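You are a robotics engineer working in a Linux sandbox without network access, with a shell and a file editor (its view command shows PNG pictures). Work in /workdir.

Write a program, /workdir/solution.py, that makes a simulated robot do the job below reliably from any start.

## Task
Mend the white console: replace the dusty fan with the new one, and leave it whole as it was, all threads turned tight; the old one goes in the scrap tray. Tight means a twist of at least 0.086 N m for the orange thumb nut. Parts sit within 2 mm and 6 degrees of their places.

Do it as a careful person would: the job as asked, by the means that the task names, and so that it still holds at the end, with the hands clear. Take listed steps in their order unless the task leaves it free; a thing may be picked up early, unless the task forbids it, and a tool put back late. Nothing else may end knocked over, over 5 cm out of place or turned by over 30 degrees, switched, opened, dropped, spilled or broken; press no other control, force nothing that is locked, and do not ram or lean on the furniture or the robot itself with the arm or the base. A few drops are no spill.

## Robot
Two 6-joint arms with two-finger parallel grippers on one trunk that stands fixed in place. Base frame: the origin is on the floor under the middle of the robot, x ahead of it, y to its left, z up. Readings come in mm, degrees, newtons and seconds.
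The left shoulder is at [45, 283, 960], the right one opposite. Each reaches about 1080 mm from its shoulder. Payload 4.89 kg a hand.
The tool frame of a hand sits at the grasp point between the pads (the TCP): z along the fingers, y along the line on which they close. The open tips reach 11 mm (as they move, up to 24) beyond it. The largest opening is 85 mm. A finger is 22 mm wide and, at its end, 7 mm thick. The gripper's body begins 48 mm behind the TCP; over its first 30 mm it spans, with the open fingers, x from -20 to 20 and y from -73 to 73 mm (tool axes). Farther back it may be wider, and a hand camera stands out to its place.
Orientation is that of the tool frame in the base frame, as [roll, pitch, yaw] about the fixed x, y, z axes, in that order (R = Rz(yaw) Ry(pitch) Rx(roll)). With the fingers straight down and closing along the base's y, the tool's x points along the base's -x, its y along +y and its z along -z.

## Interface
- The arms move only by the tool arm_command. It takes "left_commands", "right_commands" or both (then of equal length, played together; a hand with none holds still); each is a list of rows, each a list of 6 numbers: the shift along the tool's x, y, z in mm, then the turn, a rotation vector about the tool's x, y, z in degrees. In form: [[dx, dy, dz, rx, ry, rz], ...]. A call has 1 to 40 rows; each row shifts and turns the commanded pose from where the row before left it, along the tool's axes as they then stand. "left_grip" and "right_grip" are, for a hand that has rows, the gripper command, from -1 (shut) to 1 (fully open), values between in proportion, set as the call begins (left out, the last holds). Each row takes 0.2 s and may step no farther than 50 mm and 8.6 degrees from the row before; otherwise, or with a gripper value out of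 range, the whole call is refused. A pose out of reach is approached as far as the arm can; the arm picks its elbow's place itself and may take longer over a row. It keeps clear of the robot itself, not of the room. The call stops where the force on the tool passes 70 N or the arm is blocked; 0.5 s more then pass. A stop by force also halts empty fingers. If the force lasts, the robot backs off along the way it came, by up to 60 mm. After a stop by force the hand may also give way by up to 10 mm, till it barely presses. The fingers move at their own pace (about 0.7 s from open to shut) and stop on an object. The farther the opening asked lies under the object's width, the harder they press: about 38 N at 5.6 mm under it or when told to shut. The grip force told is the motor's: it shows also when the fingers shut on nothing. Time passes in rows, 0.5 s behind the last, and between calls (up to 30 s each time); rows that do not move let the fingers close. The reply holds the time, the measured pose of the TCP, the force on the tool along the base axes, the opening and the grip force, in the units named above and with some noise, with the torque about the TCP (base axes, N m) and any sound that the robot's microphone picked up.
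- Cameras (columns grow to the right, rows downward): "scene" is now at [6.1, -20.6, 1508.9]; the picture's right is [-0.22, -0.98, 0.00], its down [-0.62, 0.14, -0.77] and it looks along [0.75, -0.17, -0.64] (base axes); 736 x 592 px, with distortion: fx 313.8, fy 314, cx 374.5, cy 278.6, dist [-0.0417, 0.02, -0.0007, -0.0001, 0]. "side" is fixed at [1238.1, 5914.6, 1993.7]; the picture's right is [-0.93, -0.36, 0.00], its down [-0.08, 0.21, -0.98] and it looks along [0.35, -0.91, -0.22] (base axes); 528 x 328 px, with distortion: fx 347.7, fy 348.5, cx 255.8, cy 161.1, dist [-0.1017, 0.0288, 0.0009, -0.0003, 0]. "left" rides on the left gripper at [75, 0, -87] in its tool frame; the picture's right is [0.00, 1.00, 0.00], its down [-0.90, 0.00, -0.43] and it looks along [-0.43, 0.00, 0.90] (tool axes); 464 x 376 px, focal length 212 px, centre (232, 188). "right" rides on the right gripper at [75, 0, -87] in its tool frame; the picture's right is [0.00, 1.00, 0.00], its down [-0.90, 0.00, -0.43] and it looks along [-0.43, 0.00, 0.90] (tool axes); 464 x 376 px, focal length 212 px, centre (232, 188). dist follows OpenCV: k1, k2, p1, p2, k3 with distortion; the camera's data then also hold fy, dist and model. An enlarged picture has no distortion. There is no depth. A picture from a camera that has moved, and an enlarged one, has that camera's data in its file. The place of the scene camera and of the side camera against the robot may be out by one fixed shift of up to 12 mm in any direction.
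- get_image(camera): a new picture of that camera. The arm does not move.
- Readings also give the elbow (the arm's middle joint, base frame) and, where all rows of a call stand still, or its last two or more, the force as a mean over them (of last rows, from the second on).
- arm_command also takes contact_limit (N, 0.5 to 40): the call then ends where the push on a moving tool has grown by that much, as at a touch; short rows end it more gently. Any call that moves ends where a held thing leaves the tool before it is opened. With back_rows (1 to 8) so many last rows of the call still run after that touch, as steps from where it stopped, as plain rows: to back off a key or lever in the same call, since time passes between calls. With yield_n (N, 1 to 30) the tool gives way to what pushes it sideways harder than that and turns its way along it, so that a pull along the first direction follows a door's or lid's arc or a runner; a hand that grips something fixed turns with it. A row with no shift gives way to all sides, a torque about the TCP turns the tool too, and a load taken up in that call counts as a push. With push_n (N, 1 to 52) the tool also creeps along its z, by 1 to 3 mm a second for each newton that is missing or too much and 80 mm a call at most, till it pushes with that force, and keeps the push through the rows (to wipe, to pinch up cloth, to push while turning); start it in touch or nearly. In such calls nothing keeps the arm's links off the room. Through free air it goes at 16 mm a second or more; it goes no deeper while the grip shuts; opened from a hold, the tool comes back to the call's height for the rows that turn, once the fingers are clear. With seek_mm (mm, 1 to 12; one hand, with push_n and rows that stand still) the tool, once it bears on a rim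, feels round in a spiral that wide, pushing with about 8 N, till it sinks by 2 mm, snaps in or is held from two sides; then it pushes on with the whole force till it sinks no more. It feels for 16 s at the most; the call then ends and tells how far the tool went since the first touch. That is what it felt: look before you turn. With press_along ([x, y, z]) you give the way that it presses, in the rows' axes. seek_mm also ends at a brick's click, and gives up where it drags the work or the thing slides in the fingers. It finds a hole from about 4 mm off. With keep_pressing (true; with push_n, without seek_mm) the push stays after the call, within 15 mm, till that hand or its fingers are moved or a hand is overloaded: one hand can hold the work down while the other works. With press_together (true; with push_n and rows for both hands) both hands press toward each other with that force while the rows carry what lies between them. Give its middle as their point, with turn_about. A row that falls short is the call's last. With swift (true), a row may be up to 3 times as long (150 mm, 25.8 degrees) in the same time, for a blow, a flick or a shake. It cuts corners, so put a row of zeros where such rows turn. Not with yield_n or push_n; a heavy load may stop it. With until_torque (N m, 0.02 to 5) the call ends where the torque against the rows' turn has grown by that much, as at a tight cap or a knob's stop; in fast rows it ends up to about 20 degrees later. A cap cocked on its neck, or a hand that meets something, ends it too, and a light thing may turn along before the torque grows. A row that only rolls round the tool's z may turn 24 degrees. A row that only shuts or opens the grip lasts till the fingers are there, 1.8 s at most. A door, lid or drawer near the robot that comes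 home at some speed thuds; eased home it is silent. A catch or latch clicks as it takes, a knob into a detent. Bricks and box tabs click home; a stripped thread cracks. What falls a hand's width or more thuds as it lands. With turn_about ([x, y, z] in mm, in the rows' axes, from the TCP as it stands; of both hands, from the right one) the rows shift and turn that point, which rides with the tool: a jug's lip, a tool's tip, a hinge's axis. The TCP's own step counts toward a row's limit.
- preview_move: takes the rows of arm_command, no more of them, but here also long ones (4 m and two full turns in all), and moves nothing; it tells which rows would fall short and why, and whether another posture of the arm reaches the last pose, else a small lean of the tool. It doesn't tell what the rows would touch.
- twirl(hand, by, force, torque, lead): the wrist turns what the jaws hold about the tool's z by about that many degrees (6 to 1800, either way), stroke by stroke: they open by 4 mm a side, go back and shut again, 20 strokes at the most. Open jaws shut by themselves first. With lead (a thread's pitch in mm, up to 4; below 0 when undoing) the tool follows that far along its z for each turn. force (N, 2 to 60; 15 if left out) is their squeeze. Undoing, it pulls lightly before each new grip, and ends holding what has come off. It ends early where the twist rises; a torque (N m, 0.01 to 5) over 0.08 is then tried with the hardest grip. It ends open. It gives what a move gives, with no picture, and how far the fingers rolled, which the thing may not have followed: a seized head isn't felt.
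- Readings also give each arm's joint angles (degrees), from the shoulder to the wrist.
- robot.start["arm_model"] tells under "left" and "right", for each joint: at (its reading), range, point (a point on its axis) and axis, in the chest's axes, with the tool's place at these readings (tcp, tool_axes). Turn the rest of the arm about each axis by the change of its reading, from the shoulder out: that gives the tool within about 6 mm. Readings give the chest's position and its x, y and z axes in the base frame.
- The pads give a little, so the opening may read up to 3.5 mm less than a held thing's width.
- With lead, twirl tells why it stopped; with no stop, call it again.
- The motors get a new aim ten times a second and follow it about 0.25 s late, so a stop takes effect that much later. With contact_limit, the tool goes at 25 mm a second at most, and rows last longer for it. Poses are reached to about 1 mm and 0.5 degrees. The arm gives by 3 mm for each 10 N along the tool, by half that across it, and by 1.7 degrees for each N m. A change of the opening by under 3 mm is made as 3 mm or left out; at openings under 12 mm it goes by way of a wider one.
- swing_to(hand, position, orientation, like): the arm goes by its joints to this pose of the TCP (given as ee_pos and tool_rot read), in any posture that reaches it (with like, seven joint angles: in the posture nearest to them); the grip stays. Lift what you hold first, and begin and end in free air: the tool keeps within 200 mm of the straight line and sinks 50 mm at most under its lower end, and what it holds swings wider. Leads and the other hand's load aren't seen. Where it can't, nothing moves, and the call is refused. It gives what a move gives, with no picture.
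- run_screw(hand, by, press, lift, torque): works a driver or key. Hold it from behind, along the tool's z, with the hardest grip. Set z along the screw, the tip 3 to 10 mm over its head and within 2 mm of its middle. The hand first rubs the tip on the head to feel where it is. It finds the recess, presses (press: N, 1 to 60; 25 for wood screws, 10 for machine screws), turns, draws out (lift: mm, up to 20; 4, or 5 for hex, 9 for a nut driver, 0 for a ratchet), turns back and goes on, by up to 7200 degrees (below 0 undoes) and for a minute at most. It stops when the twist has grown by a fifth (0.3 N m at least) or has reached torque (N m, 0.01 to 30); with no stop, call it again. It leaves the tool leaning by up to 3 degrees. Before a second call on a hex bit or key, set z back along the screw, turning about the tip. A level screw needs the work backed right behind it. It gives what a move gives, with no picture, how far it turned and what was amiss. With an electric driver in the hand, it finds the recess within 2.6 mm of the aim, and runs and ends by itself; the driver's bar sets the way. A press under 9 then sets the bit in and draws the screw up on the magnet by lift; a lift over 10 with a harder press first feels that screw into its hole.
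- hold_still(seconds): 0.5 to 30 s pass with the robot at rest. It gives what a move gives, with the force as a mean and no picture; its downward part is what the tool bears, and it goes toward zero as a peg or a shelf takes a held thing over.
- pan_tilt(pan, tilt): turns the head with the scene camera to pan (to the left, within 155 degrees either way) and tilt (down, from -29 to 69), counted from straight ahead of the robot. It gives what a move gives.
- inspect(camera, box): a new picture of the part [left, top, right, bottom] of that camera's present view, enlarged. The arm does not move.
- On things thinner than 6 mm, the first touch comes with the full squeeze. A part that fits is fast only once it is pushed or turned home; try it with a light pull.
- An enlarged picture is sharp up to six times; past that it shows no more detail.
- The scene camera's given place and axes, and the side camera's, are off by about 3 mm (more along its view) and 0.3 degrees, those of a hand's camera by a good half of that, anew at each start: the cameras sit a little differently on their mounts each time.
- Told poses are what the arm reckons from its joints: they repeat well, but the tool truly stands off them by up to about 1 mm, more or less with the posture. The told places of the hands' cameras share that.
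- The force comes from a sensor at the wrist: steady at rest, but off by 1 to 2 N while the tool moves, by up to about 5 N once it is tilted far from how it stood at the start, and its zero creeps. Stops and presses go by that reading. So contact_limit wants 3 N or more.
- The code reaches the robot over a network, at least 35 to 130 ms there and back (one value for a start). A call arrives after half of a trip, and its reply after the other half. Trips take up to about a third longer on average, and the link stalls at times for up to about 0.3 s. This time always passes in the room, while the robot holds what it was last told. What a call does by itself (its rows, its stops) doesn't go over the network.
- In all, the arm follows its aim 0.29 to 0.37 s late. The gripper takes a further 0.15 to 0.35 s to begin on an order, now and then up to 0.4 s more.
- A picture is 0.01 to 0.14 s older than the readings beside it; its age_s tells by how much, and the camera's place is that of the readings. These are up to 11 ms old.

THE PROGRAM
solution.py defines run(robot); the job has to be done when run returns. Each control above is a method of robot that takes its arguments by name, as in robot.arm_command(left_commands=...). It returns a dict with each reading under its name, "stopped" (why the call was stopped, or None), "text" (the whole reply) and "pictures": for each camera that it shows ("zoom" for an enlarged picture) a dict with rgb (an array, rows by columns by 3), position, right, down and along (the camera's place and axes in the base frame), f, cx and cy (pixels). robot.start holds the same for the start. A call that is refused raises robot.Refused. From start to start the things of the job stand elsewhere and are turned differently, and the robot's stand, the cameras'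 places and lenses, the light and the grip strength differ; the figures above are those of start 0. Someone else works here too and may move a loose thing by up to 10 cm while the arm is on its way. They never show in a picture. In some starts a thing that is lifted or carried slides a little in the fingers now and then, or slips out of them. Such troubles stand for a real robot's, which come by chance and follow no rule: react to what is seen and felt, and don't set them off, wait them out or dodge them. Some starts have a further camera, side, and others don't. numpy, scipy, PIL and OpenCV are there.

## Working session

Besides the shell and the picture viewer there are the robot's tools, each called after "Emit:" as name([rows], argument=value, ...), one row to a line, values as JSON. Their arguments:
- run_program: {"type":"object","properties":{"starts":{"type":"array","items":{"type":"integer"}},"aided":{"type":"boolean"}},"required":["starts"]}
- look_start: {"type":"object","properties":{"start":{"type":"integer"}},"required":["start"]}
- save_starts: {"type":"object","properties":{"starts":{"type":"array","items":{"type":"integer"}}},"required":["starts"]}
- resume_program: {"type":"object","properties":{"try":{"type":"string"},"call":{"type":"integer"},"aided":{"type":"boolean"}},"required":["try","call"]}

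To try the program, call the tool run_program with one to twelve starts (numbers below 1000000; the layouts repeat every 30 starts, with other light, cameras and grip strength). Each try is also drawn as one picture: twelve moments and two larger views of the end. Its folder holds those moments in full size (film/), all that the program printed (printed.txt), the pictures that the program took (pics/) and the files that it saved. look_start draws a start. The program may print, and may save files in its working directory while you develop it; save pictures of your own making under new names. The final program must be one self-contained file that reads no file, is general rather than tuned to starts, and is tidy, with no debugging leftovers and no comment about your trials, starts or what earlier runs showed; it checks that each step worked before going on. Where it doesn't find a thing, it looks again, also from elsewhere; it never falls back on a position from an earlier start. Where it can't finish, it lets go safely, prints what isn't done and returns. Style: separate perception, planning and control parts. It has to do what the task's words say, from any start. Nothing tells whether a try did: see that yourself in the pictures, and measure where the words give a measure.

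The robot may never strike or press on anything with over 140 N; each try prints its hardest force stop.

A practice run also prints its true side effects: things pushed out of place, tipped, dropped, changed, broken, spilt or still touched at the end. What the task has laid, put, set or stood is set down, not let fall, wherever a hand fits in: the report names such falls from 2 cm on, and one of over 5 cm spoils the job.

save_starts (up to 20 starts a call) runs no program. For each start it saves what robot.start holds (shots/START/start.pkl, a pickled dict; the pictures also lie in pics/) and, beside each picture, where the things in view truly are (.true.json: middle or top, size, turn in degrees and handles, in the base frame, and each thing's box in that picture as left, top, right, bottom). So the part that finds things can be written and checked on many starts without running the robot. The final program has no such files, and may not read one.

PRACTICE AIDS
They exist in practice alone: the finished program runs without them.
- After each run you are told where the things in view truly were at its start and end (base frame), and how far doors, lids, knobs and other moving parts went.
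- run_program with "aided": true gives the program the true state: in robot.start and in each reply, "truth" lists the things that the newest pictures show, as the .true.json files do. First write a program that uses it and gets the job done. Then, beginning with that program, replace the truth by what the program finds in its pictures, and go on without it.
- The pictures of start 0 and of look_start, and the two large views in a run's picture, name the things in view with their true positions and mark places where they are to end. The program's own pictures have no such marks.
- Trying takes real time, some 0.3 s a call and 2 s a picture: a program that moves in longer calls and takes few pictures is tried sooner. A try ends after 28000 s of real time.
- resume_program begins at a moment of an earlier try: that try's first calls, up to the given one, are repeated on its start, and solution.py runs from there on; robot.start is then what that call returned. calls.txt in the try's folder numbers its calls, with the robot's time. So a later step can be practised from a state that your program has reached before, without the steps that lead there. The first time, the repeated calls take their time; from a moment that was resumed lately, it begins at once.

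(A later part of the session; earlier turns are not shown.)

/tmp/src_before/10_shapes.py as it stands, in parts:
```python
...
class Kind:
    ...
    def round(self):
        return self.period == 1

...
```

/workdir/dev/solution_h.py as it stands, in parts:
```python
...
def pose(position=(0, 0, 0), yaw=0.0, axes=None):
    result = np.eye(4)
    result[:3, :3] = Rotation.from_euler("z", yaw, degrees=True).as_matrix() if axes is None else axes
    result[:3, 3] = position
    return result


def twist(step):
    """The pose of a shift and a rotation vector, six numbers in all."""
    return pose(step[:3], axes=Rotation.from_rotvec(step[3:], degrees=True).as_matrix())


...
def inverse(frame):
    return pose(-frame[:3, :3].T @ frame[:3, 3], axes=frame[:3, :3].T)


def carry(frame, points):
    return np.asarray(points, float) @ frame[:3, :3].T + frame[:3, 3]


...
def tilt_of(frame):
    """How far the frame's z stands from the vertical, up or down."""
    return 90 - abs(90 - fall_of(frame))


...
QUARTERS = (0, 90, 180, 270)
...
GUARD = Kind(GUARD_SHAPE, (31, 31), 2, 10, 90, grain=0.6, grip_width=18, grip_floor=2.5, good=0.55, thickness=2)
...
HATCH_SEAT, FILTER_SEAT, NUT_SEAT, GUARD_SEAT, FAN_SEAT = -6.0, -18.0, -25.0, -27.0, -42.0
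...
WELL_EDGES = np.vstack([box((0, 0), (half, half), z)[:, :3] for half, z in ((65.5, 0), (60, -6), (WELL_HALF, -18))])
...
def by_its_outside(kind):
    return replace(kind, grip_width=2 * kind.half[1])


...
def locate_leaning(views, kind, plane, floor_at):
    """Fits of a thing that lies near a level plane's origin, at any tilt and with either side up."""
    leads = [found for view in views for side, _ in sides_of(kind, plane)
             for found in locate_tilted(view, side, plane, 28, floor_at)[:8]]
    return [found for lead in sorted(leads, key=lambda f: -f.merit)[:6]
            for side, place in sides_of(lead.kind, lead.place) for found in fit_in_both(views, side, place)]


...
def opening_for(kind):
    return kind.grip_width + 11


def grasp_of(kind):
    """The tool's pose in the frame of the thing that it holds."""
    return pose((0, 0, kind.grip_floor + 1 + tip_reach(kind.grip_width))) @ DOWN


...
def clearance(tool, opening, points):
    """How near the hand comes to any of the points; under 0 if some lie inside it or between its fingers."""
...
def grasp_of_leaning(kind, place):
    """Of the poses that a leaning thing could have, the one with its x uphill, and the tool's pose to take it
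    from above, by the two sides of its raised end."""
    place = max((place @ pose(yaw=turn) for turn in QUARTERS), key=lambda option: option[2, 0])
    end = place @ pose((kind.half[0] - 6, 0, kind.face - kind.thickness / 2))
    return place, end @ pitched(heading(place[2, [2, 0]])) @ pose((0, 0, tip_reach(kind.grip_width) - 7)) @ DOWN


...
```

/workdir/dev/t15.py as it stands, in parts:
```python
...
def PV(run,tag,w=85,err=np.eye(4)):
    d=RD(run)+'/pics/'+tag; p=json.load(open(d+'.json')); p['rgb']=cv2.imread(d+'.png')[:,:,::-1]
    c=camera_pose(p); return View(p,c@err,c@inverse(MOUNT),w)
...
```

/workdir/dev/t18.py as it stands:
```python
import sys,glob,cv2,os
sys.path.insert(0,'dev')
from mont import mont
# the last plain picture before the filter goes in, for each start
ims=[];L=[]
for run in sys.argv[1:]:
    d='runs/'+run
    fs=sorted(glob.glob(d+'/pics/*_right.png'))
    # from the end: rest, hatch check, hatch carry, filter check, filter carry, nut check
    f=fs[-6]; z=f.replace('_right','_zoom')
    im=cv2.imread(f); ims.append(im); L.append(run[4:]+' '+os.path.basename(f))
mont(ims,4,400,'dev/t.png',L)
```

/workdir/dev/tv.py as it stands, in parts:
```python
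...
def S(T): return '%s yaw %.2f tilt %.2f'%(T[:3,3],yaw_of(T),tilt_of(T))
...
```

```bash
cd /workdir && python3 dev/mont.py dev/t2.png 3 440 runs/078_start134/pics/29{5,7}_zoom.png runs/078_start134/pics/30{6,8}_zoom.png runs/078_start134/pics/292_right.png runs/078_start134/pics/350_zoom.png; python3 dev/t18.py $(cd runs; ls -d 078_start* | grep -v 134); grep -n "STEEP" src/*.py; sed -n '/^def grasp_of_leaning/,/^def /p;/^def by_its_outside/,/^def /p;/^def best_grasp/,/^def /p;/^def grasp_in_reach/,/^def /p;/^def clearance/,/^def /p;/^def grasp_of(/,/^def /p' src/*.py; cat dev/resume.py dev/t15.py dev/t21.py; cat dev/build.sh; sed -n 420,671p src/60_job.py
```

```text
src/10_shapes.py:101:STEEP = 15.0                # a nut that is tilted by more than this has fallen over
src/30_spot.py:94:    return sorted((found for found in fits if tilt_of(found.place) > STEEP), key=lambda found: -found.merit)
src/40_plan.py:150:    yaw = heading(-nut_place[:3, 2]) if tilt_of(nut_place) > STEEP else yaw
src/60_job.py:389:        leans = tilt_of(part.place) > STEEP
src/60_job.py:481:            elif self.lies_deep(nut) or fall_of(nut.place) > STEEP or self.is_hemmed_in(nut):
def by_its_outside(kind):
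    return replace(kind, grip_width=2 * kind.half[1])


def tip_reach(opening):
def grasp_of(kind):
    """The tool's pose in the frame of the thing that it holds."""
    return pose((0, 0, kind.grip_floor + 1 + tip_reach(kind.grip_width))) @ DOWN


def approach_of(kind):
def grasp_in_reach(kind, place, reach):
    """The tool's pose to take a thing, leaned where the arm needs it, and then less deep for the tips' corners."""
    grasp, approach = place @ grasp_of(kind), approach_of(kind)
    tips = carry(grasp, (0, 0, tip_reach(kind.grip_width)))
    grasp = reach.leaned(grasp @ approach, tips, sideways=0.2) @ inverse(approach)
    dip = np.abs(place[:3, 2] @ grasp[:3, :2]) @ (11, opening_for(kind) / 2 + 7)
    return grasp @ pose((0, 0, -dip))


def squared(held):
def clearance(tool, opening, points):
    """How near the hand comes to any of the points; under 0 if some lie inside it or between its fingers."""
    local = carry(inverse(tool), points)[:, None]
    between = [(-11.5, -opening / 2 - 8, -75), (11.5, opening / 2 + 8, tip_reach(opening))]
    boxes = np.concatenate([gripper_boxes(opening), [between]])
    gaps = np.maximum(boxes[:, 0] - local, local - boxes[:, 1])
    return float((np.linalg.norm(np.maximum(gaps, 0), axis=-1) + np.minimum(gaps.max(-1), 0)).min(initial=np.inf))


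def best_grasp(kind, place, reach, yaw, obstacles):
def best_grasp(kind, place, reach, yaw, obstacles):
    """Of the poses that a lying thing could have, the one to take it by: with room for the hand and its wrist,
    with both fingers equally high, with the camera on the high side, and near a yaw."""
    def merit(option):
        tool = option @ grasp_of(kind)
        room = min(clearance(tool, opening_for(kind), obstacles), 8) - reach.strain(tool)
        return room - 15 * abs(option[2, 1]) - 4 * option[2, 0] - abs(wrap(yaw_of(option) - yaw)) / 60

    if kind.is_nut:
        return max((pose(place[:3, 3], yaw + turn) for turn in (0, 45, -45, 90, -90)), key=merit)
    return max((place @ pose(yaw=turn) for turn in range(0, 360, kind.period)), key=merit)


def grasp_of_leaning(kind, place):
def grasp_of_leaning(kind, place):
    """Of the poses that a leaning thing could have, the one with its x uphill, and the tool's pose to take it
    from above, by the two sides of its raised end."""
    place = max((place @ pose(yaw=turn) for turn in QUARTERS), key=lambda option: option[2, 0])
    end = place @ pose((kind.half[0] - 6, 0, kind.face - kind.thickness / 2))
    return place, end @ pitched(heading(place[2, [2, 0]])) @ pose((0, 0, tip_reach(kind.grip_width) - 7)) @ DOWN


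def foot_of(nut_place, yaw):
"""resume.py RUN STEP [END] [experiment file]: builds solution.py to go on from that step"""
import numpy as np, sys,glob,pickle,zlib,base64,subprocess,os
os.chdir('/workdir'); subprocess.run(['dev/build.sh'])
d=glob.glob(f'runs/{sys.argv[1]}*')[0]
s=pickle.load(open(f'{d}/state{int(sys.argv[2]):02d}.pkl','rb'))
rest=sys.argv[3:]
if rest and rest[0].isdigit(): s['end']=int(rest.pop(0))
if os.environ.get('CALL'): s['call']=int(os.environ['CALL'])
if os.environ.get('PATCH'): exec(os.environ['PATCH'])
with open('solution.py','a') as f:
    f.write('\nimport zlib as _z, base64 as _b\n_RESUME = _pk.loads(_z.decompress(_b.b64decode(%r)))\n'%base64.b64encode(zlib.compress(pickle.dumps(s))))
    if rest: f.write(open(rest[0]).read())
print('try',os.path.basename(d),'call',s['call'])
exec(open('dev/tv.py').read())
import json
_st,_=start_views(0)
MOUNT=inverse(pose(_st['right_ee_pos'],axes=Rotation.from_euler('xyz',_st['right_tool_rot'],degrees=True).as_matrix()))@camera_pose(_st['pictures']['right'])
def PV(run,tag,w=85,err=np.eye(4)):
    d=RD(run)+'/pics/'+tag; p=json.load(open(d+'.json')); p['rgb']=cv2.imread(d+'.png')[:,:,::-1]
    c=camera_pose(p); return View(p,c@err,c@inverse(MOUNT),w)
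if __name__=='__main__':
    run='058_start94'; err=twist(np.r_[0,0,2,0,0,0])
    vs=[PV(run,t,85,err) for t in ('294_zoom','296_zoom')]
    # guess from the tool
    ims=[];L=[]
    pl=at_height(levelled(vs[1].tool@DOWN),788); print(S(pl))
    v=PV(run,'291_right',85,err)
    fs=sorted(locate_tilted(v,GUARD,at_height(levelled(v.tool),788),120,lambda p:(740,758)),key=lambda f:-f.merit)
    for f in fs[:3]: print('coarse',S(f.place),f.merit)
    g=fs[0].place
    for k in (GUARD,UPTURNED_GUARD):
        fs=sorted(locate_in_both(vs,k,raised(g,GUARD.face-k.face),818+np.array([-78,-68,-64,-27,-17,0.])),key=lambda f:-f.merit)
        for f in fs[:2]: print(k.face,S(f.place),f.merit, carry(f.place,k.corners)[:,2].min())
        for v in vs:
            ims.append(overlay(v,k,fs[0].place)); L.append('%d %.2f'%(k.face,fit([v],k,fs[0].place,TILTED).merit))
    mont(ims,2,700,'dev/t.png',L)
exec(open('dev/tv.py').read())
walls=WELL_EDGES
for kind,z in ((FAN,-42),(FAN,-18),(UPTURNED_GUARD,-27),(UPTURNED_GUARD,-42),(GUARD,-27),(GUARD,-42)):
    print(kind.grip_width,z,[ (o,round(max(clearance(pose((o,-o,z),t)@grasp_of(kind),opening_for(kind),walls) for t in QUARTERS),1)) for o in (0,2,4,6,8,10,12,15,19,21)])
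print(max(clearance(pose((-17.5,15.6,-42),t-18)@grasp_of(FAN),opening_for(FAN),walls) for t in QUARTERS))
#!/bin/sh
cd /workdir
python3 - <<'PY'
import glob
open('solution.py','w').write('\n\n\n'.join(open(f).read().strip('\n') for f in sorted(glob.glob('src/[0-9]*.py')))+'\n')
PY
[ "$1" = clean ] || cat dev/debug.py >> solution.py
python3 -m py_compile solution.py && python3 -m pyflakes solution.py 2>/dev/null | head -20
awk 'length>120 && !/^# ----/ {print FILENAME": "FNR" too long"}' src/*.py
wc -l solution.py
    def turn_over(self, part):
        """The left hand pinches the held part by its rim, rolls by half a turn, and hands it back."""
        self.present(part)
        try:
            self.helper.pinch(self.arm.tool @ self.arm.held @ pinch_of(part.kind), part.kind.thickness, REST[2])
            self.arm.release()
            part.kind, part.dropped = RIGHTED[part.kind], True
            self.arm.move(self.arm.tool @ pose((0, 0, -70)))
            self.helper.roll_to(self.helper.wrist - np.copysign(180, self.helper.wrist))
            part.place = self.helper.tool @ pose(yaw=180) @ inverse(pinch_of(part.kind))
            self.attempt(self.take_back, part)
        finally:
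            self.attempt(self.helper.withdraw, pose(REST) @ DOWN)
        if part.dropped:
            raise Mishap(f"the {part.name} slipped out of the left hand")
        self.carry_over(levelled(part.place))
        if part.kind in RIGHTED:
            raise Mishap(f"the {part.name} is not right side up yet")

    def present(self, part):
        """Holds the part out toward the left arm, with the camera on the far side."""
        if self.arm.held[0, 0] > 0:
            self.arm.held = self.arm.held @ pose(yaw=180)
        station = self.console @ pose(HANDOVER)
        station = pose(station[:3, 3], heading(-self.helper.reach.outward(station)))
        self.travel(station @ twist(np.r_[0, 0, 0, 0, -HANDOVER_TILT, 0]) @ inverse(self.arm.held))
        self.measure_held()

    def take_back(self, part):
        """Takes the part from the left hand, if that still has it."""
        if not self.helper.pinches(part.kind.thickness):
            return
        self.arm.move(part.place @ grasp_of(part.kind) @ pose((0, 0, -70)), opening=WIDE_OPEN)
        view = self.arm.look(part.kind.surround(part.place, 12))
        view = view.behind((self.helper.tool, gripper_boxes(self.helper.width)))
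        fits = [found for side, place in sides_of(part.kind, part.place)
                for found in locate(view, side, [place], 10, 12, FREE)]
        found = part.best_of(view, sorted(fits, key=lambda f: 0.03 * (f.kind is not part.kind) - f.merit))
        if found is not None:
            part.kind, part.place = found.kind, found.place
        self.reach_round(part, part.place @ grasp_of(part.kind))
        self.arm.grip(part)
        part.dropped = False

    # ---- Recovering a nut that has fallen

    def lies_deep(self, nut):
        """Tells whether the nut lies on the console's floor."""
        x, y, z = (inverse(self.console) @ nut.place @ NUT_MIDDLE)[:3, 3]
        return max(abs(x), abs(y)) < WELL_HALF and z < GUARD_SEAT - 2

    def is_hemmed_in(self, nut):
        """Tells whether a nut that is off its stud stands too near something for the usual hold."""
        tool = self.best_grasp(nut, nut.place) @ grasp_of(NUT)
        return not self.is_at_seat(nut) and clearance(tool, opening_for(NUT), self.obstacles(nut)) < 1

    def recover(self, nut):
        """Sees to it that a loose nut stands upright where the fingers can take it."""
        for _ in range(ATTEMPTS):
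            if self.lies_deep(nut) and (self.old_fan.seated or self.new_fan.seated):
                self.dig_out(nut)
            elif self.lies_deep(nut) or fall_of(nut.place) > STEEP or self.is_hemmed_in(nut):
                self.stand_up(nut)
            else:
                return
            self.find(nut)
        raise Mishap(f"the {nut.name} does not stand upright")

    def dig_out(self, nut):
        """Beside the fan the fingers have no room: takes out all, then the nut, and puts back what is to stay."""
        inside = [part for part in (*self.nuts, self.guard, self.old_fan, self.new_fan) if part.seated]
        for part in (*inside, nut):
            self.attempt(self.take_out, part)
        if self.new_fan in inside:
            for part in inside[::-1]:
                self.attempt(self.put_in, part)

    def stand_up(self, nut):
        """Lays the nut on the console's top, or, if it lies there already, tips it by a quarter turn at most."""
        stand = self.console @ STAND
        foot = foot_of(nut.place, yaw_of(stand))
        if apart(foot, stand) < 20 and abs(wrap(yaw_of(foot) - yaw_of(stand))) < 25:
            pitch = min(fall_of(nut.place), 80) - 20
            self.take_fallen(nut, foot, pitched_grasp(foot, -20))
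            target = pitched_grasp(stand, pitch)
        else:
            if self.lies_deep(nut):
                foot = at_height(foot, self.top + FAN_SEAT - 2.5)   # keeps the finger tips over the heat sink
            on_its_side = tilt_of(nut.place) > 45
            quarter, grasp = grasp_of_fallen(foot, 20 if on_its_side else 45, self.arm.reach, self.obstacles(nut))
            if quarter % 180 and on_its_side:
                nut.kind = NUT_BY_ENDS
            self.take_fallen(nut, foot @ pose(yaw=quarter), grasp)
            target = stand @ pose(yaw=quarter) @ inverse(self.arm.held)
        if not self.set_down(target):
            self.lay_aside()

    def take_fallen(self, nut, place, grasp):
        nut.place = place
        self.reach_round(nut, grasp)
        self.arm.grip(nut)
        self.lift()

    # ---- Fitting

    def lower_over_seat(self, part):
        """Lowers the held part over its seat until it bears, and gives the tool's height for it to be home."""
        self.carry_over(self.console @ part.seat)
        view = self.arm.look()
        if not part.kind.is_nut and not self.measure_held(view):
            raise Mishap(f"the {part.name} is not to be made out in the fingers")
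        self.sight_console(view)
        tool = self.console @ part.seat @ inverse(self.arm.held)
        self.arm.move(raised(tool, part.rim + 8))
        self.arm.settle(raised(tool, part.rim + 8), 0.4)
        self.arm.feel_down_to(tool[2, 3] - 6)
        return tool[2, 3]

    def push_in(self, part, home):
        """Gets the part that bears on its seat home, or a nut onto its stud, and tells whether it did."""
        if part.kind.is_nut:
            return self.arm.seek(part.push) or self.arm.tool[2, 3] < home + THREAD_LENGTH + 1.5
        if self.arm.tool[2, 3] > home + 2:
            self.arm.seek(part.push)
        self.arm.feel_down_to(home - 3 - 0.4 * part.push, part.push)
        return self.arm.tool[2, 3] < home + 2

    def put_in(self, part):
        if self.arm.load or part.seated and part.kind.is_nut:
            self.take_out(self.arm.load or part)    # after a setback, begin with a fresh look and a fresh hold
        self.take(part)
        if tilt_of(self.arm.held) > 8:
            raise Mishap(f"the {part.name} is held askew")
        if not self.push_in(part, self.lower_over_seat(part)):
            self.lift()
            raise Mishap(f"the {part.name} does not go into its place")
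        if part.kind.is_nut:
            self.screw_on(part)
        else:
            self.arm.release()
            part.seated = True
        if not self.sits_right(part):
            raise Mishap(f"the {part.name} does not sit right")

    def sits_right(self, part):
        if not self.sight_in_console(part):
            return False
        seat = turned_near(self.console @ part.seat, yaw_of(part.place), part.kind.period)
        return np.abs(carry(part.place, part.kind.corners) - carry(seat, part.kind.corners)).max() < 2

    # ---- The thumb nuts

    def comes_along(self):
        """Tries the nut in the fingers with a light pull."""
        before = self.arm.tool[2, 3]
        self.arm.play([[0, 0, -2.5, 0, 0, 0], STILL])
        return self.arm.tool[2, 3] > before + 1.2

    def wind_up(self, nut, wrist):
        """Rolls the hand to an angle of its wrist, and gives the grasp at that angle for the nut in its seat."""
        self.arm.roll_to(wrist)
        return pose((self.console @ nut.seat)[:3, 3], yaw_of(self.arm.tool @ DOWN)) @ grasp_of(NUT)

    def unscrew(self, nut):
        """Ends with the nut off its thread and in the fingers."""
        self.hover(self.console @ nut.seat)
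        grasp = self.wind_up(nut, WRIST_STOP)
        self.reach_round(nut, grasp)
        rise = travel_in(STROKE)
        for stroke in range(1, 15):
            self.arm.play([STILL, *roll_rows(-STROKE, -rise)], opening=0)
            if self.arm.width < NUT.grip_width - 3.5:
                raise Mishap(f"the fingers did not get hold of the {nut.name}")
            pulled = stroke * rise > THREAD_LENGTH - 1
            if pulled and self.comes_along():
                self.arm.load, self.arm.held = nut, inverse(grasp_of(NUT))
                return
            too_high = self.arm.tool[2, 3] + 2.5 * pulled - (grasp[2, 3] + min(stroke * rise, THREAD_LENGTH))
            self.arm.play([STILL, *roll_rows(STROKE, too_high)], opening=NUT.grip_width + 8)
        raise Unfinished(f"the {nut.name} does not come off")

    def screw_on(self, nut):
        """Takes a new hold of the nut that rests on its stud, turns it down until it is tight, and lets go of it."""
        self.arm.release()
        grasp = self.wind_up(nut, -WRIST_STOP)
        nut.seated, nut.place = True, grasp @ inverse(grasp_of(NUT))
        self.arm.move(raised(grasp, THREAD_LENGTH))
        self.arm.settle(raised(grasp, THREAD_LENGTH), 0.45)
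        self.arm.grip(nut)
        self.arm.feel(6)
        self.arm.play([[0, 0, 1, 0, 0, 0]])
        self.arm.load = None
        to_go = THREAD_LENGTH
        for _ in range(12):
            start = self.arm.wrist
            ran_free = self.arm.play([STILL, *roll_rows(WRIST_STOP - start, travel_in(STROKE))], opening=0,
                                     until_torque=TIGHT)
            to_go = max(to_go - travel_in(self.arm.wrist - start), 0)
            too_high = self.arm.tool[2, 3] - grasp[2, 3] - to_go
            self.arm.play([STILL, *roll_rows(-WRIST_STOP - self.arm.wrist, too_high)], opening=NUT.grip_width + 8)
            torque = 0.0 if ran_free else self.tighten()
            if torque >= TIGHT and to_go > 2:
                raise Mishap(f"the {nut.name} binds on its thread")
            if torque >= TIGHT:
                print(f"The {nut.name} is tight: it holds a twist of {torque:.2f} N m.")
                return
        raise Mishap(f"the {nut.name} does not get tight")

    def tighten(self):
        """Turns the nut in small steps until it is tight, as far as one stroke goes, and gives the twist it holds.

        The twist is read with the hand at rest, when it is no more than what the thread holds.
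        """
        self.arm.play([STILL] * 4)
        zero, twists = self.arm.torque, [0.0, 0.0]
        self.arm.play([STILL], opening=0)
        while min(twists[-2:]) < TIGHT and len(twists) < 16:
            self.arm.play([*roll_rows(3 if twists[-1] > 0.8 * TIGHT else 6), STILL, STILL])
            twists.append(self.arm.torque - zero)
        self.arm.play([STILL], opening=NUT.grip_width + 8)
        return min(twists[-2:])

    # ---- The end

    def check(self):
        if self.arm.load is self.old_fan or not self.fan_is_in_tray():
            self.scrap()
        if self.arm.load or not self.sits_right(self.hatch):
            self.put_in(self.hatch)

    def let_go(self):
        """Lays down what the hand may hold, and lifts the hand clear."""
        if self.arm.load:
            self.lay_aside()
        self.arm.play([STILL], opening=self.arm.width + 8)
        self.arm.move(self.arm.reach.drawn_in(at_height(self.arm.tool, USUAL_TOP + OVERVIEW + 40)))


def run(robot):
    job = Job(robot)
    steps = job.steps()
    try:
        while steps:
            job.attempt(*steps[0][1:])
            del steps[0]
        print("The new fan is in, the console is closed, and the dusty fan lies in the scrap tray.")
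    except (Unfinished, robot.Refused) as trouble:
        print(f"Stopped: {trouble}. Not done: {'; '.join(name for name, *_ in steps)}.")
    try:
        job.attempt(job.let_go)
    except (Unfinished, robot.Refused) as trouble:
        print(f"The hand is not clear: {trouble}.")
```

View /workdir/dev/t2.png

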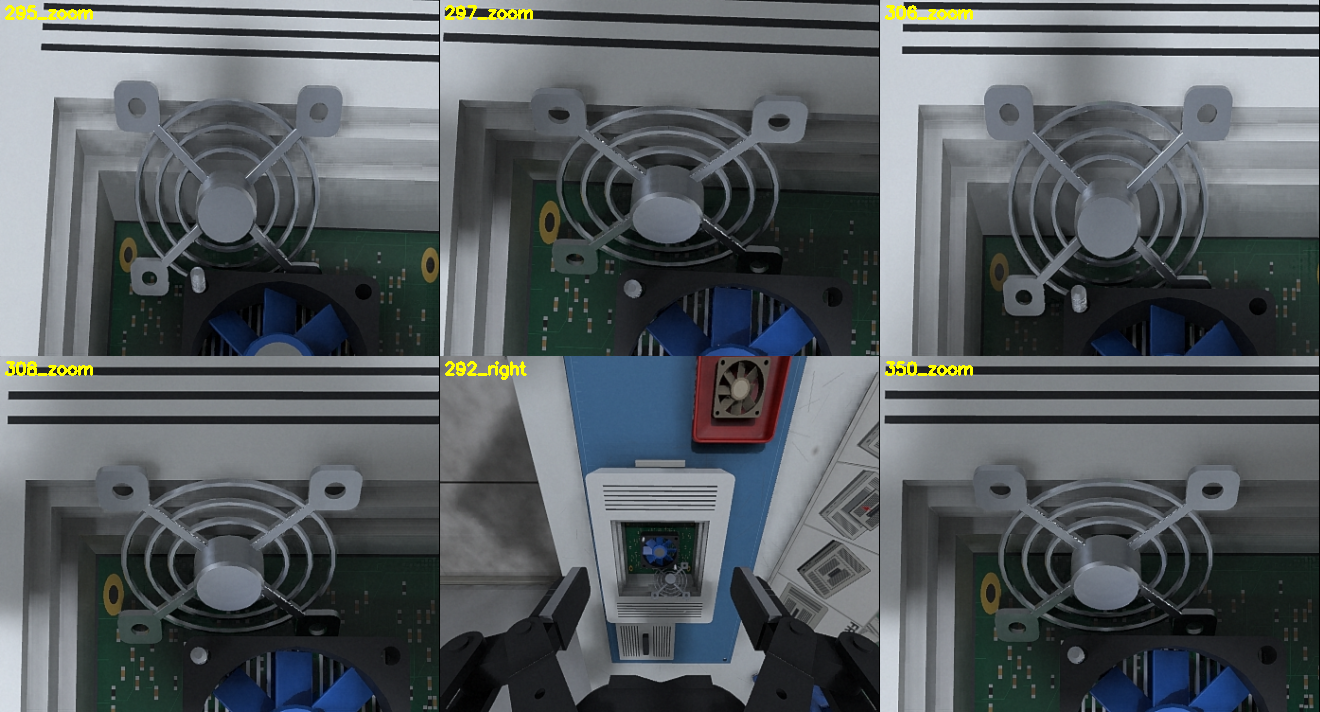

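View /workdir/dev/t.png

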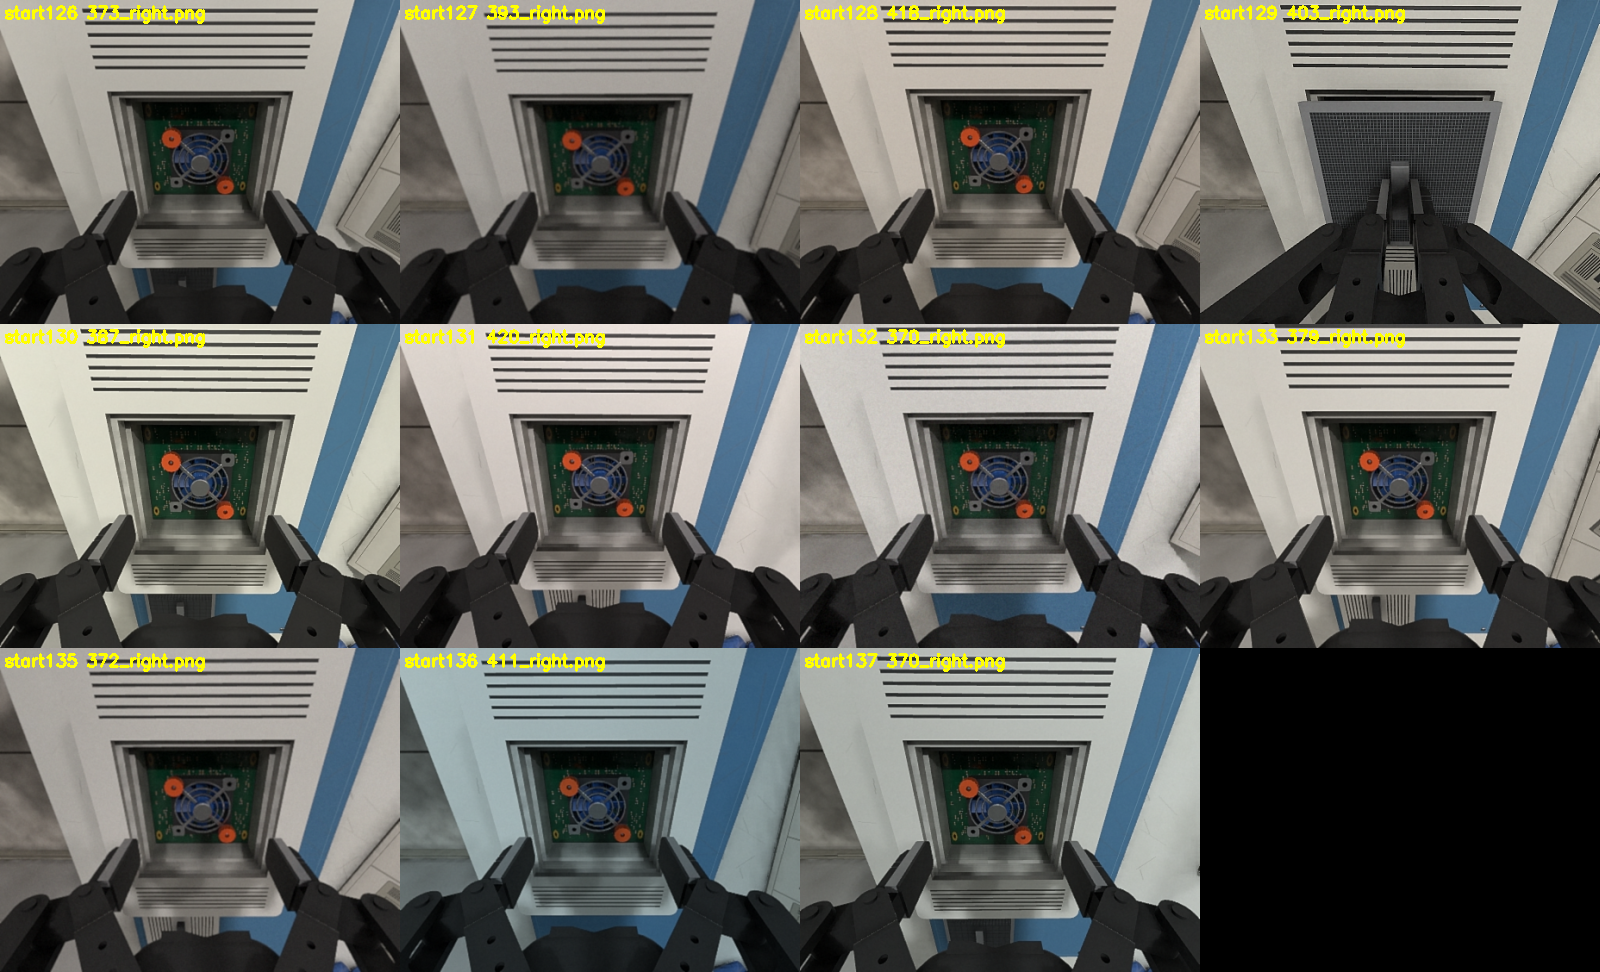

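```bash
cd /workdir; cat > dev/t22.py <<'E'
__name__='x'
exec(open('dev/t15.py').read())
run='078_start134'; err=twist(np.r_[0,0,0,0,0,0])
C=pose((711,-110,818),-45)
vs=[PV(run,t,85,err) for t in ('306_zoom','308_zoom')]
print([S(v.tool) for v in vs])
plane=pose((755,-130,788),-45)
fs=locate_leaning(vs,GUARD,plane,lambda p:(818+FAN_SEAT,818))
walls=carry(C,WELL_EDGES)
for f in fs[:3]:
    print(f.kind.face,S(f.place),f.merit,tilt_of(f.place), S(inverse(C)@f.place))
f=fs[0]; k=f.kind; wide=by_its_outside(k)
for t in QUARTERS:
    o=f.place@pose(yaw=t); print(t,round(o[2,1],2),round(o[2,0],2),clearance(o@grasp_of(k),opening_for(k),walls))
print('hoist',clearance(grasp_of_leaning(wide,f.place)[1],opening_for(wide),walls), S(inverse(C)@grasp_of_leaning(wide,f.place)[1]))
E
timeout 100 python3 dev/t22.py; sed -n '/^def gripper_boxes/,/^def /p;/^def approach_of/,/^def /p;/^def opening_for/,/^def /p' src/*.py; grep -n "WELL_EDGES\|WELL_HALF =" src/10*.py; grep -n "GUARD" src/10*.py; cat dev/debug.py; cat src/50_arm.py | sed -n 40,170p; grep -n "class Part" -A22 src/*.py
```

```text
['[655.71 -30.33 898.46] yaw -44.40 tilt 29.77', '[716.95 -90.69 898.9 ] yaw -44.81 tilt 30.49']
10 [ 761.51 -135.76  794.83] yaw 45.31 tilt 54.32 0.6731894383782155 54.316841226910284 [ 53.93  17.5  -23.17] yaw 90.31 tilt 54.32
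2 [ 756.95 -131.24  799.23] yaw 45.28 tilt 54.20 0.741459153130434 54.19940366891886 [ 47.51  17.47 -18.77] yaw 90.28 tilt 54.20
10 [ 761.51 -135.76  794.83] yaw 45.31 tilt 54.32 0.6730307389203777 54.31603062427946 [ 53.93  17.5  -23.17] yaw 90.31 tilt 54.32
0 -0.81 -0.0 -9.129699429625916
90 0.0 -0.81 -9.278624793889591
180 0.81 0.0 -9.129699429625916
270 -0.0 0.81 -9.278624793889591
hoist -1.4689025298697125 [61.2  17.57 13.65] yaw -179.69 tilt 0.05
def gripper_boxes(opening):
    """The hand as boxes in the tool frame, each with its low and its high corner."""
    inner, tip = opening / 2, tip_reach(opening)
    finger = [[(-11.5, inner, tip - 39), (11.5, inner + 8, tip)],
              [(-8, inner + 6, tip - 50), (8, inner + 15, tip - 14)],
              [(-14, inner + 5, tip - 55), (14, inner + 26, tip - 31)],
              [(-20, min(inner + 2, 30), -75), (20, min(inner + 40, 73), tip - 42)]]
    other = [[(low[0], -high[1], low[2]), (high[0], -low[1], high[2])] for low, high in finger]
    return np.array(finger + other + [[(-30, -42, -150), (30, 42, -62)]], float)


# ======================================================================================================
# Perception: pictures and fits
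# ======================================================================================================

def camera_pose(picture):
def opening_for(kind):
    return kind.grip_width + 11


def grasp_of(kind):
def approach_of(kind):
    """Where the tool stands, seen from its grasp, with the finger tips just over the thing."""
    return pose((0, 0, kind.grip_floor - kind.height - 4))


def pinch_of(kind):
147:WELL_HALF = 52.0
148:WELL_EDGES = np.vstack([box((0, 0), (half, half), z)[:, :3] for half, z in ((65.5, 0), (60, -6), (WELL_HALF, -18))])
117:GUARD_WIRES = np.vstack([spun(box((25, 25), (6, 6), 2, 0, 1.5, 3), *QUARTERS), spokes(12, 27, 1.5, 2),
120:GUARD_SHAPE = np.vstack([GUARD_WIRES, circle((0, 0), 9, 9.5, 0, 48)])
121:UPTURNED_GUARD_SHAPE = lifted(np.vstack([GUARD_WIRES, circle((0, 0), 9, 2, 0, 48)]), 8)
130:GUARD = Kind(GUARD_SHAPE, (31, 31), 2, 10, 90, grain=0.6, grip_width=18, grip_floor=2.5, good=0.55, thickness=2)
131:UPTURNED_GUARD = replace(GUARD, shape=UPTURNED_GUARD_SHAPE, face=10, grip_width=55)
139:RIGHTED = {UPTURNED_GUARD: GUARD, UPTURNED_FAN: FAN}
144:HATCH_SEAT, FILTER_SEAT, NUT_SEAT, GUARD_SEAT, FAN_SEAT = -6.0, -18.0, -25.0, -27.0, -42.0


# ---- development only
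import pickle as _pk, os as _os, traceback as _tb, time as _time
_log = open("log.txt", "w", buffering=1); _n = [0]; _t = [0]; _calls = [0]
np.set_printoptions(precision=2, suppress=True, linewidth=200)
def _S(T): return '%s y%.2f t%.2f' % (T[:3, 3], yaw_of(T), tilt_of(T))
_J = [None]; _seen = set(); _T = [None]
def _C(T):
    j = _J[0]
    return _S(T if j is None or j.console is None else inverse(j.console) @ T)
def L(*a): print(*a, file=_log)
class _Robot:
    def __init__(s, r): s.r = r; s.start = r.start; s.Refused = r.Refused
    def __getattr__(s, n):
        f = getattr(s.r, n)
        def call(**k):
            rep = f(**k); _calls[0] += 1
            if 't' in rep: _t[0] = rep['t']
            if 'left_commands' in k and 'left_ee_pos' in rep:
                T = pose(rep['left_ee_pos'], axes=Rotation.from_euler('xyz', rep['left_tool_rot'], degrees=True).as_matrix())
                extra = [l for l in rep['text'].split('\n') if not l.startswith(('t:', 'left_', 'right_', 'chest', 'head pan', 'stopped in row', 'left joints', 'right joints'))]
                L('  #%d t%.0f LEFT n%d %s' % (_calls[0], rep['t'], len(k['left_commands']), {a[-6:]: round(b, 2) for a, b in k.items() if not isinstance(b, (list, str))}),
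                  _C(T), np.round(rep['left_joint angles']), 'F', rep['left_contact_force'], 'FR', rep['right_contact_force'], 'w', rep['left_width'], rep['left_finger_force'], (rep['stopped'] or '')[:200], *extra)
            elif 'right_ee_pos' in rep:
                rows = k.get('right_commands', [])
                T = pose(rep['right_ee_pos'], axes=Rotation.from_euler('xyz', rep['right_tool_rot'], degrees=True).as_matrix())
                extra = [l for l in rep['text'].split('\n') if not l.startswith(('t:', 'left_', 'right_', 'chest', 'head pan', 'stopped in row', 'left joints', 'right joints'))]
                L('  #%d t%.0f %s n%d %s' % (_calls[0], rep['t'], '' if n == 'arm_command' else n, len(rows), {a[-6:]: round(b, 2) for a, b in k.items() if not isinstance(b, (list, str))}),
                  _C(T @ DOWN), 'j%.0f' % rep['right_joint angles'][-1], 'F', rep['right_contact_force'], 'Tz', rep['right_ft_torque'][2], 'w', rep['right_width'], rep['right_finger_force'], (rep['stopped'] or '').replace('(right hand): ','').replace('the force on the tool changed by as much as was asked','touch').split('; the commanded')[0][:150], *extra)
            if rep.get('truth'): _T[0] = rep['truth']
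            for x in rep.get('truth') or []:
                if 'centre' in x and any(w in x['name'] for w in ('fan', 'nut', 'guard', 'filter', 'tray', 'white')):
                    key = (x['name'], tuple(x['centre']), x.get('yaw'), x.get('tilt'))
                    if key not in _seen:
                        _seen.add(key); j = _J[0]
                        T = pose((*x['centre'][:2], x['foot_top_z'][0]), x.get('yaw') or 0)
                        L('      TRUE', x['name'], _C(T), 'tilt', x.get('tilt'), {a: b for a, b in x.items() if a not in ('name', 'centre', 'yaw', 'tilt', 'foot_top_z', 'size', 'box')})
            return rep
        return call
_look = Arm.look
def look(self, points=None):
    v = _look(self, points); _n[0] += 1; v.n = _n[0]
    j = _J[0]
    _pk.dump(dict(v.__dict__, rgb=np.clip(v.rgb, 0, 255).astype(np.uint8), console=j.console, truth=_T[0], held=self.held, load=self.load and self.load.name), open('v%03d.pkl' % v.n, 'wb'))
    L('  #%d view %d%s' % (_calls[0], v.n, '' if points is None else ' zoom'))
    return v
Arm.look = look
_locate = locate
_names = {id(globals()[n]): n for n in 'HATCH FILTER GUARD FAN NUT TRAY CONSOLE CLOSED_CONSOLE UPTURNED_GUARD UPTURNED_FAN NUT_BY_ENDS'.split()}
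def locate(view, kind, guesses, *a, **k):
    t = _time.process_time(); fs = _locate(view, kind, guesses, *a, **k)
    if not fs: L('    fit none'); return fs
    _pk.dump((getattr(view, 'n', 0), _names[id(kind)], guesses, a, k, [(f.place, f.quality, f.seen) for f in fs], view.screens), open('fits.pkl', 'ab'))
    L('    fit v%d %s' % (getattr(view, 'n', 0), _names[id(kind)]), _C(fs[0].place), 'vs guess', untwist(inverse(guesses[0]) @ fs[0].place), 'q', [round(f.merit, 2) for f in fs[:4]], 'seen %.2f' % fs[0].seen, '%.1fs' % (_time.process_time() - t))
    return fs
_lfn = locate_nut
def locate_nut(views, guess, levels):
    fs = _lfn(views, guess, levels)
    for tag, g in (('upright', [f for f in fs if fall_of(f.place) < 5]), ('upturned', [f for f in fs if fall_of(f.place) > 175]), ('toppled', [f for f in fs if tilt_of(f.place) > 5])):
        g = sorted(g, key=lambda f: -f.merit)
        if g:
            m = inverse(_J[0].console) @ g[0].place @ NUT_MIDDLE
            other = [f.merit for f in g if f.place[:3, 2] @ g[0].place[:3, 2] < 0.5]
            L('    NUT', tag, '%.2f' % g[0].merit, m[:3, 3], 'axis', m[:3, 2], 'other %.2f' % max(other, default=0))
    return fs
def _trace(name):
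    f = getattr(Job, name)
    def g(self, *a, **k):
        L('%s %s t%.0f #%d' % (name, ' '.join(x.name for x in a if isinstance(x, Part)), _t[0], _calls[0]))
        try: r = f(self, *a, **k)
        except (Mishap, Unfinished) as e:
            L('!!', name, type(e).__name__, e); raise
        if name == 'measure_console': L('   console', _S(self.console), 'cam', untwist(self.arm.camera_error), 'bal', self.arm.balance)
        if name == 'survey': L('   ', [(p.name, _C(s)) for p, s in self.spots.items()], _C(self.tray.place), _C(self.new_fan.place))
        if name in ('measure_held', 'close_on'): L('    held', untwist(grasp_of(self.arm.load.kind) @ self.arm.held))
        return r
    setattr(Job, name, g)
for _name in 'find_console measure_console survey find take close_on measure_held set_down take_out lay_aside scrap lower_over_seat examine put_in unscrew screw_on tighten check let_go turn_over present take_back recover dig_out stand_up hoist slide'.split():
    if hasattr(Job, _name): _trace(_name)
_init = Job.__init__
def _i(self, robot): _J[0] = self; _init(self, robot)
Job.__init__ = _i
_steps = Job.steps
_RESUME = None; _EXPERIMENT = None
_PF = ('seat', 'place', 'seated', 'dropped')
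def _state(j):
    a = j.arm; ix = lambda p: None if p is None else j.parts.index(p)
    st = j.robot.start
    start = {k: v for k, v in st.items() if k not in ('pictures', 'truth')}
    start['pictures'] = {n: dict(st['pictures'][n], rgb=np.zeros(np.shape(st['pictures'][n]['rgb']), np.uint8)) for n in ('left', 'right')}
    return dict(call=_calls[0], start=start, console=j.console, spots={ix(p): s for p, s in j.spots.items()}, parts=[{k: getattr(p, k) for k in _PF} for p in j.parts], kinds=[_names[id(p.kind)] for p in j.parts],
                arm=dict(camera_error=a.camera_error, balance=a.balance, held=a.held), load=ix(a.load))
def _restore(j, s):
    j.console = s['console']; j.spots = {j.parts[i]: v for i, v in s['spots'].items()}
    for p, d in zip(j.parts, s['parts']): p.__dict__.update(d)
    for p, n in zip(j.parts, s.get('kinds', [])): p.kind = globals()[n]
    j.arm.__dict__.update(s['arm']); j.arm.load = None if s['load'] is None else j.parts[s['load']]
def steps(self):
    out = []
    def wrapped(i, f):
        def g(*a):
            if not _os.path.exists('state%02d.pkl' % i):
                _pk.dump(dict(_state(self), step=i), open('state%02d.pkl' % i, 'wb')); L('STEP %d call %d' % (i, _calls[0]))
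            return f(*a)
        return g
    out = [(s[0], wrapped(i, s[1]), *s[2:]) for i, s in enumerate(_steps(self))]
    if _RESUME:
        _restore(self, _RESUME); self.arm.note(self.robot.r.start); self.helper.note(self.robot.r.start); out = out[_RESUME['step']:_RESUME.get('end')]
    if _EXPERIMENT: return [('experiment', _EXPERIMENT, self)]
    return out
Job.steps = steps
_run = run
def run(robot):
    r = _Robot(robot)
    if _RESUME: _RESUME['start']['pictures'].setdefault('left', _RESUME['start']['pictures']['right']); r.start = _RESUME['start']; _calls[0] = _RESUME['call']
    try: _run(r)
    except Exception: _tb.print_exc(); _tb.print_exc(file=_log)
    print('time', _t[0], 'calls', _calls[0], 'views', _n[0])
def _true(name, near=None):
    c = [x for x in _T[0] if name in x['name'] and 'centre' in x]
    if not c: return 'unseen'
    near = _J[0].arm.tool if near is None else near
    x = min(c, key=lambda x: np.hypot(*(np.array(x['centre'][:2]) - near[:2, 3])))
    return '%s tilt %s' % (_C(pose((*x['centre'][:2], x['foot_top_z'][0]), x.get('yaw') or 0)), x.get('tilt'))
_TN = {'hatch': 'fan hatch', 'dust filter': 'dust filter', 'guard': 'fan guard', 'new fan': 'new fan', 'dusty fan': 'dusty fan', 'first nut': 'thumb nut', 'second nut': 'thumb nut', 'scrap tray': 'scrap tray'}
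        self.wrist = reading("joint angles")[-1] * (-1 if self.side == "left" else 1)    # the arms are mirrored
        self.stopped = reply["stopped"]

    def play(self, rows, opening=None, **options):
        """Plays rows and tells whether they ran to their end. Raises Mishap if the part in the fingers is lost."""
        if opening is not None:
            options[f"{self.side}_grip"] = float(np.clip(2 * opening / WIDE_OPEN - 1, -1, 1))
        for first in range(0, len(rows), 40):
            options[f"{self.side}_commands"] = [[float(value) for value in row] for row in rows[first:first + 40]]
            self.note(self.robot.arm_command(**options))
            if self.stopped:
                break
        if self.load and self.width < self.load.kind.grip_width - 5:
            lost, self.load = self.load, None
            lost.place, lost.seated, lost.dropped = self.tool @ self.held, False, True
            self.play([STILL], opening=opening_for(lost.kind))
            raise Mishap(f"the {lost.name} slipped out of the fingers")
        return not self.stopped

    def move(self, *stops, opening=None):
        """Goes through the poses in free air, and comes to rest.

        Rows count from the commanded pose, which a push leaves ahead of the true one: that takes a second go.
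        """
        for way in (stops, stops[-1:]):
            rows = [row for start, end in zip([self.tool, *way], way) for row in rows_between(start, end)]
            if not self.play([*rows, STILL], opening):
                break
            if np.linalg.norm((self.tool - stops[-1])[:3, 3]) < 6:
                return
        self.play([STILL] * 3)
        raise Blocked("the arm did not get to where it was sent")

    def travel(self, target, height, opening=None):
        """Goes up to a height, across, and down to the target."""
        if self.tool[2, 3] < height - 3:
            self.move(self.reach.drawn_in(at_height(self.tool, height), 4))
        above = self.reach.drawn_in(at_height(target, max(height, target[2, 3])), 4)
        self.untangle(above)
        self.move(above, target, opening=opening)

    def untangle(self, target):
        """Rolls the hand on the spot where the turn to the target is long, or must go the long way round."""
        turn = self.reach.roll(target) - self.wrist - (self.reach.bearing(target) - self.reach.bearing(self.tool))
        if abs(turn) > 100:
            self.roll_to(np.clip(self.wrist + turn, -WRIST_STOP, WRIST_STOP))

    def roll_to(self, wrist):
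        self.play(roll_rows(wrist - self.wrist))

    def settle(self, target, tolerance):
        """Works the last tenths of a millimetre out of the pose. The joints stick, so each try takes a run-up."""
        for _ in range(3):
            error = untwist(inverse(self.tool) @ target)
            if np.hypot(*error[:2]) < tolerance and abs(error[5]) < tolerance:
                return
            outward = self.reach.outward(self.tool)
            away = twist(np.r_[self.tool[:3, :3].T @ (3 * np.cross(UP, outward) - 3 * outward + UP), 0, 0, 1])
            self.play([untwist(away), STILL, untwist(inverse(away) @ twist(error * [0.5, 0.5, 0, 0, 0, 0.5]))])

    def advance(self, distance, limit, way=(0, 0, 1), step=2.5):
        """Goes slowly along a way in the tool's axes, and tells whether a push of limit N stopped the hand."""
        count = int(abs(distance) / step) + 1
        return not self.play([np.r_[way, 0, 0, 0] * distance / count] * count, contact_limit=limit)

    def creep_to(self, target):
        """Goes slowly to a pose, and tells whether it got there without a touch."""
        return self.play(rows_between(self.tool, target, 4), contact_limit=6)

    def feel(self, distance, limit=4.0, step=2.5):
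        """Goes down slowly, or up for a distance under 0, and tells whether something stopped the hand."""
        return self.advance(distance, limit, self.tool[:3, :3].T @ -UP, step)

    def feel_down_to(self, height, limit=4.0):
        return self.feel(self.tool[2, 3] - height, limit)

    def seek(self, push):
        """Feels round for the held part's way in and pushes it home. Tells whether it is guided now."""
        self.play([STILL] * 2, push_n=push, seek_mm=3)
        return "two sides" in (self.stopped or "")

    def grip(self, part):
        """Closes the fingers in two goes, so that they meet the part gently."""
        self.play([STILL], opening=part.kind.grip_width + 1.5)
        self.play([STILL], opening=0)
        if not -3.5 < self.width - part.kind.grip_width < 2:
            self.play([STILL], opening=opening_for(part.kind))
            raise Mishap(f"the fingers did not get hold of the {part.name}")
        self.load, self.held = part, squared(inverse(self.tool) @ part.place)

    def release(self, room=8.0):
        part, self.load = self.load, None
        part.place = self.tool @ self.held
        self.play([STILL], opening=part.kind.grip_width + room)

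    def pinch(self, tool, thickness, height):
        """Comes from a height to a pose with the fingers sideways, and closes them on the rim between them."""
        before = tool @ pose((0, 0, -35))
        self.travel(at_height(hanging(before), height), height, thickness + 20)
        self.move(before)
        if self.creep_to(tool):
            self.play([STILL], opening=thickness + 1.5)
            self.play([STILL], opening=0)
        if not self.pinches(thickness):
            raise Mishap(f"the {self.side} hand did not get hold of the rim")

    def pinches(self, thickness):
        return max(thickness - 3.5, 0.6) < self.width < thickness + 2

    def withdraw(self, rest):
        """Lets go of a rim, backs away from it and goes to a pose of rest."""
        if tilt_of(self.tool) > 45:
            self.play([STILL], opening=self.width + 18)
            self.move(self.tool @ pose((0, 0, -35)))
            self.move(at_height(hanging(self.tool), rest[2, 3]))
        self.travel(rest, rest[2, 3])

    def view_of(self, picture):
        camera = camera_pose(picture)
        view = View(picture, camera @ self.camera_error, camera @ inverse(self.mount), self.width, self.balance)
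        view.screens = [(view.tool @ self.held, self.load.kind.body)] if self.load else []
        return view

    def look(self, points=None):
        """A new picture, enlarged round the points if there are any."""
        if points is None:
            return self.view_of(self.robot.get_image(camera=self.side)["pictures"][self.side])
        box = View(self.first_picture, self.tool @ self.mount @ self.camera_error).box_round(points)
        return self.view_of(self.robot.inspect(camera=self.side, box=box)["pictures"]["zoom"])


src/30_spot.py:137:class Part:
src/30_spot.py-138-    """One thing of the job."""
src/30_spot.py-139-    name: str
src/30_spot.py-140-    kind: Kind
src/30_spot.py-141-    colour: object          # a test that the colours at the marks pass
src/30_spot.py-142-    marks: np.ndarray
src/30_spot.py-143-    seat: np.ndarray = None     # its pose in the console
src/30_spot.py-144-    rim: float = 0.0            # the height over the seat at which it meets what guides it
src/30_spot.py-145-    push: float = 10.0          # the force in N that takes it home
src/30_spot.py-146-    place: np.ndarray = None    # where it was last seen, laid or held
src/30_spot.py-147-    seated: bool = False
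src/30_spot.py-148-    dropped: bool = False
src/30_spot.py-149-
src/30_spot.py-150-    def has_colour(self, view, place):
src/30_spot.py-151-        colours = view.colours(carry(place, self.marks[:, :3]))
src/30_spot.py-152-        return len(colours) > 0 and self.colour(colours).mean() > 0.5
src/30_spot.py-153-
src/30_spot.py-154-    def best_of(self, view, fits):
src/30_spot.py-155-        """The first of the fits that is good and has the right colour, or None."""
src/30_spot.py-156-        return next((f for f in fits if f.merit >= self.kind.good and self.has_colour(view, f.place)), None)
src/30_spot.py-157-
src/30_spot.py-158-
src/30_spot.py-159-class Ground:
```

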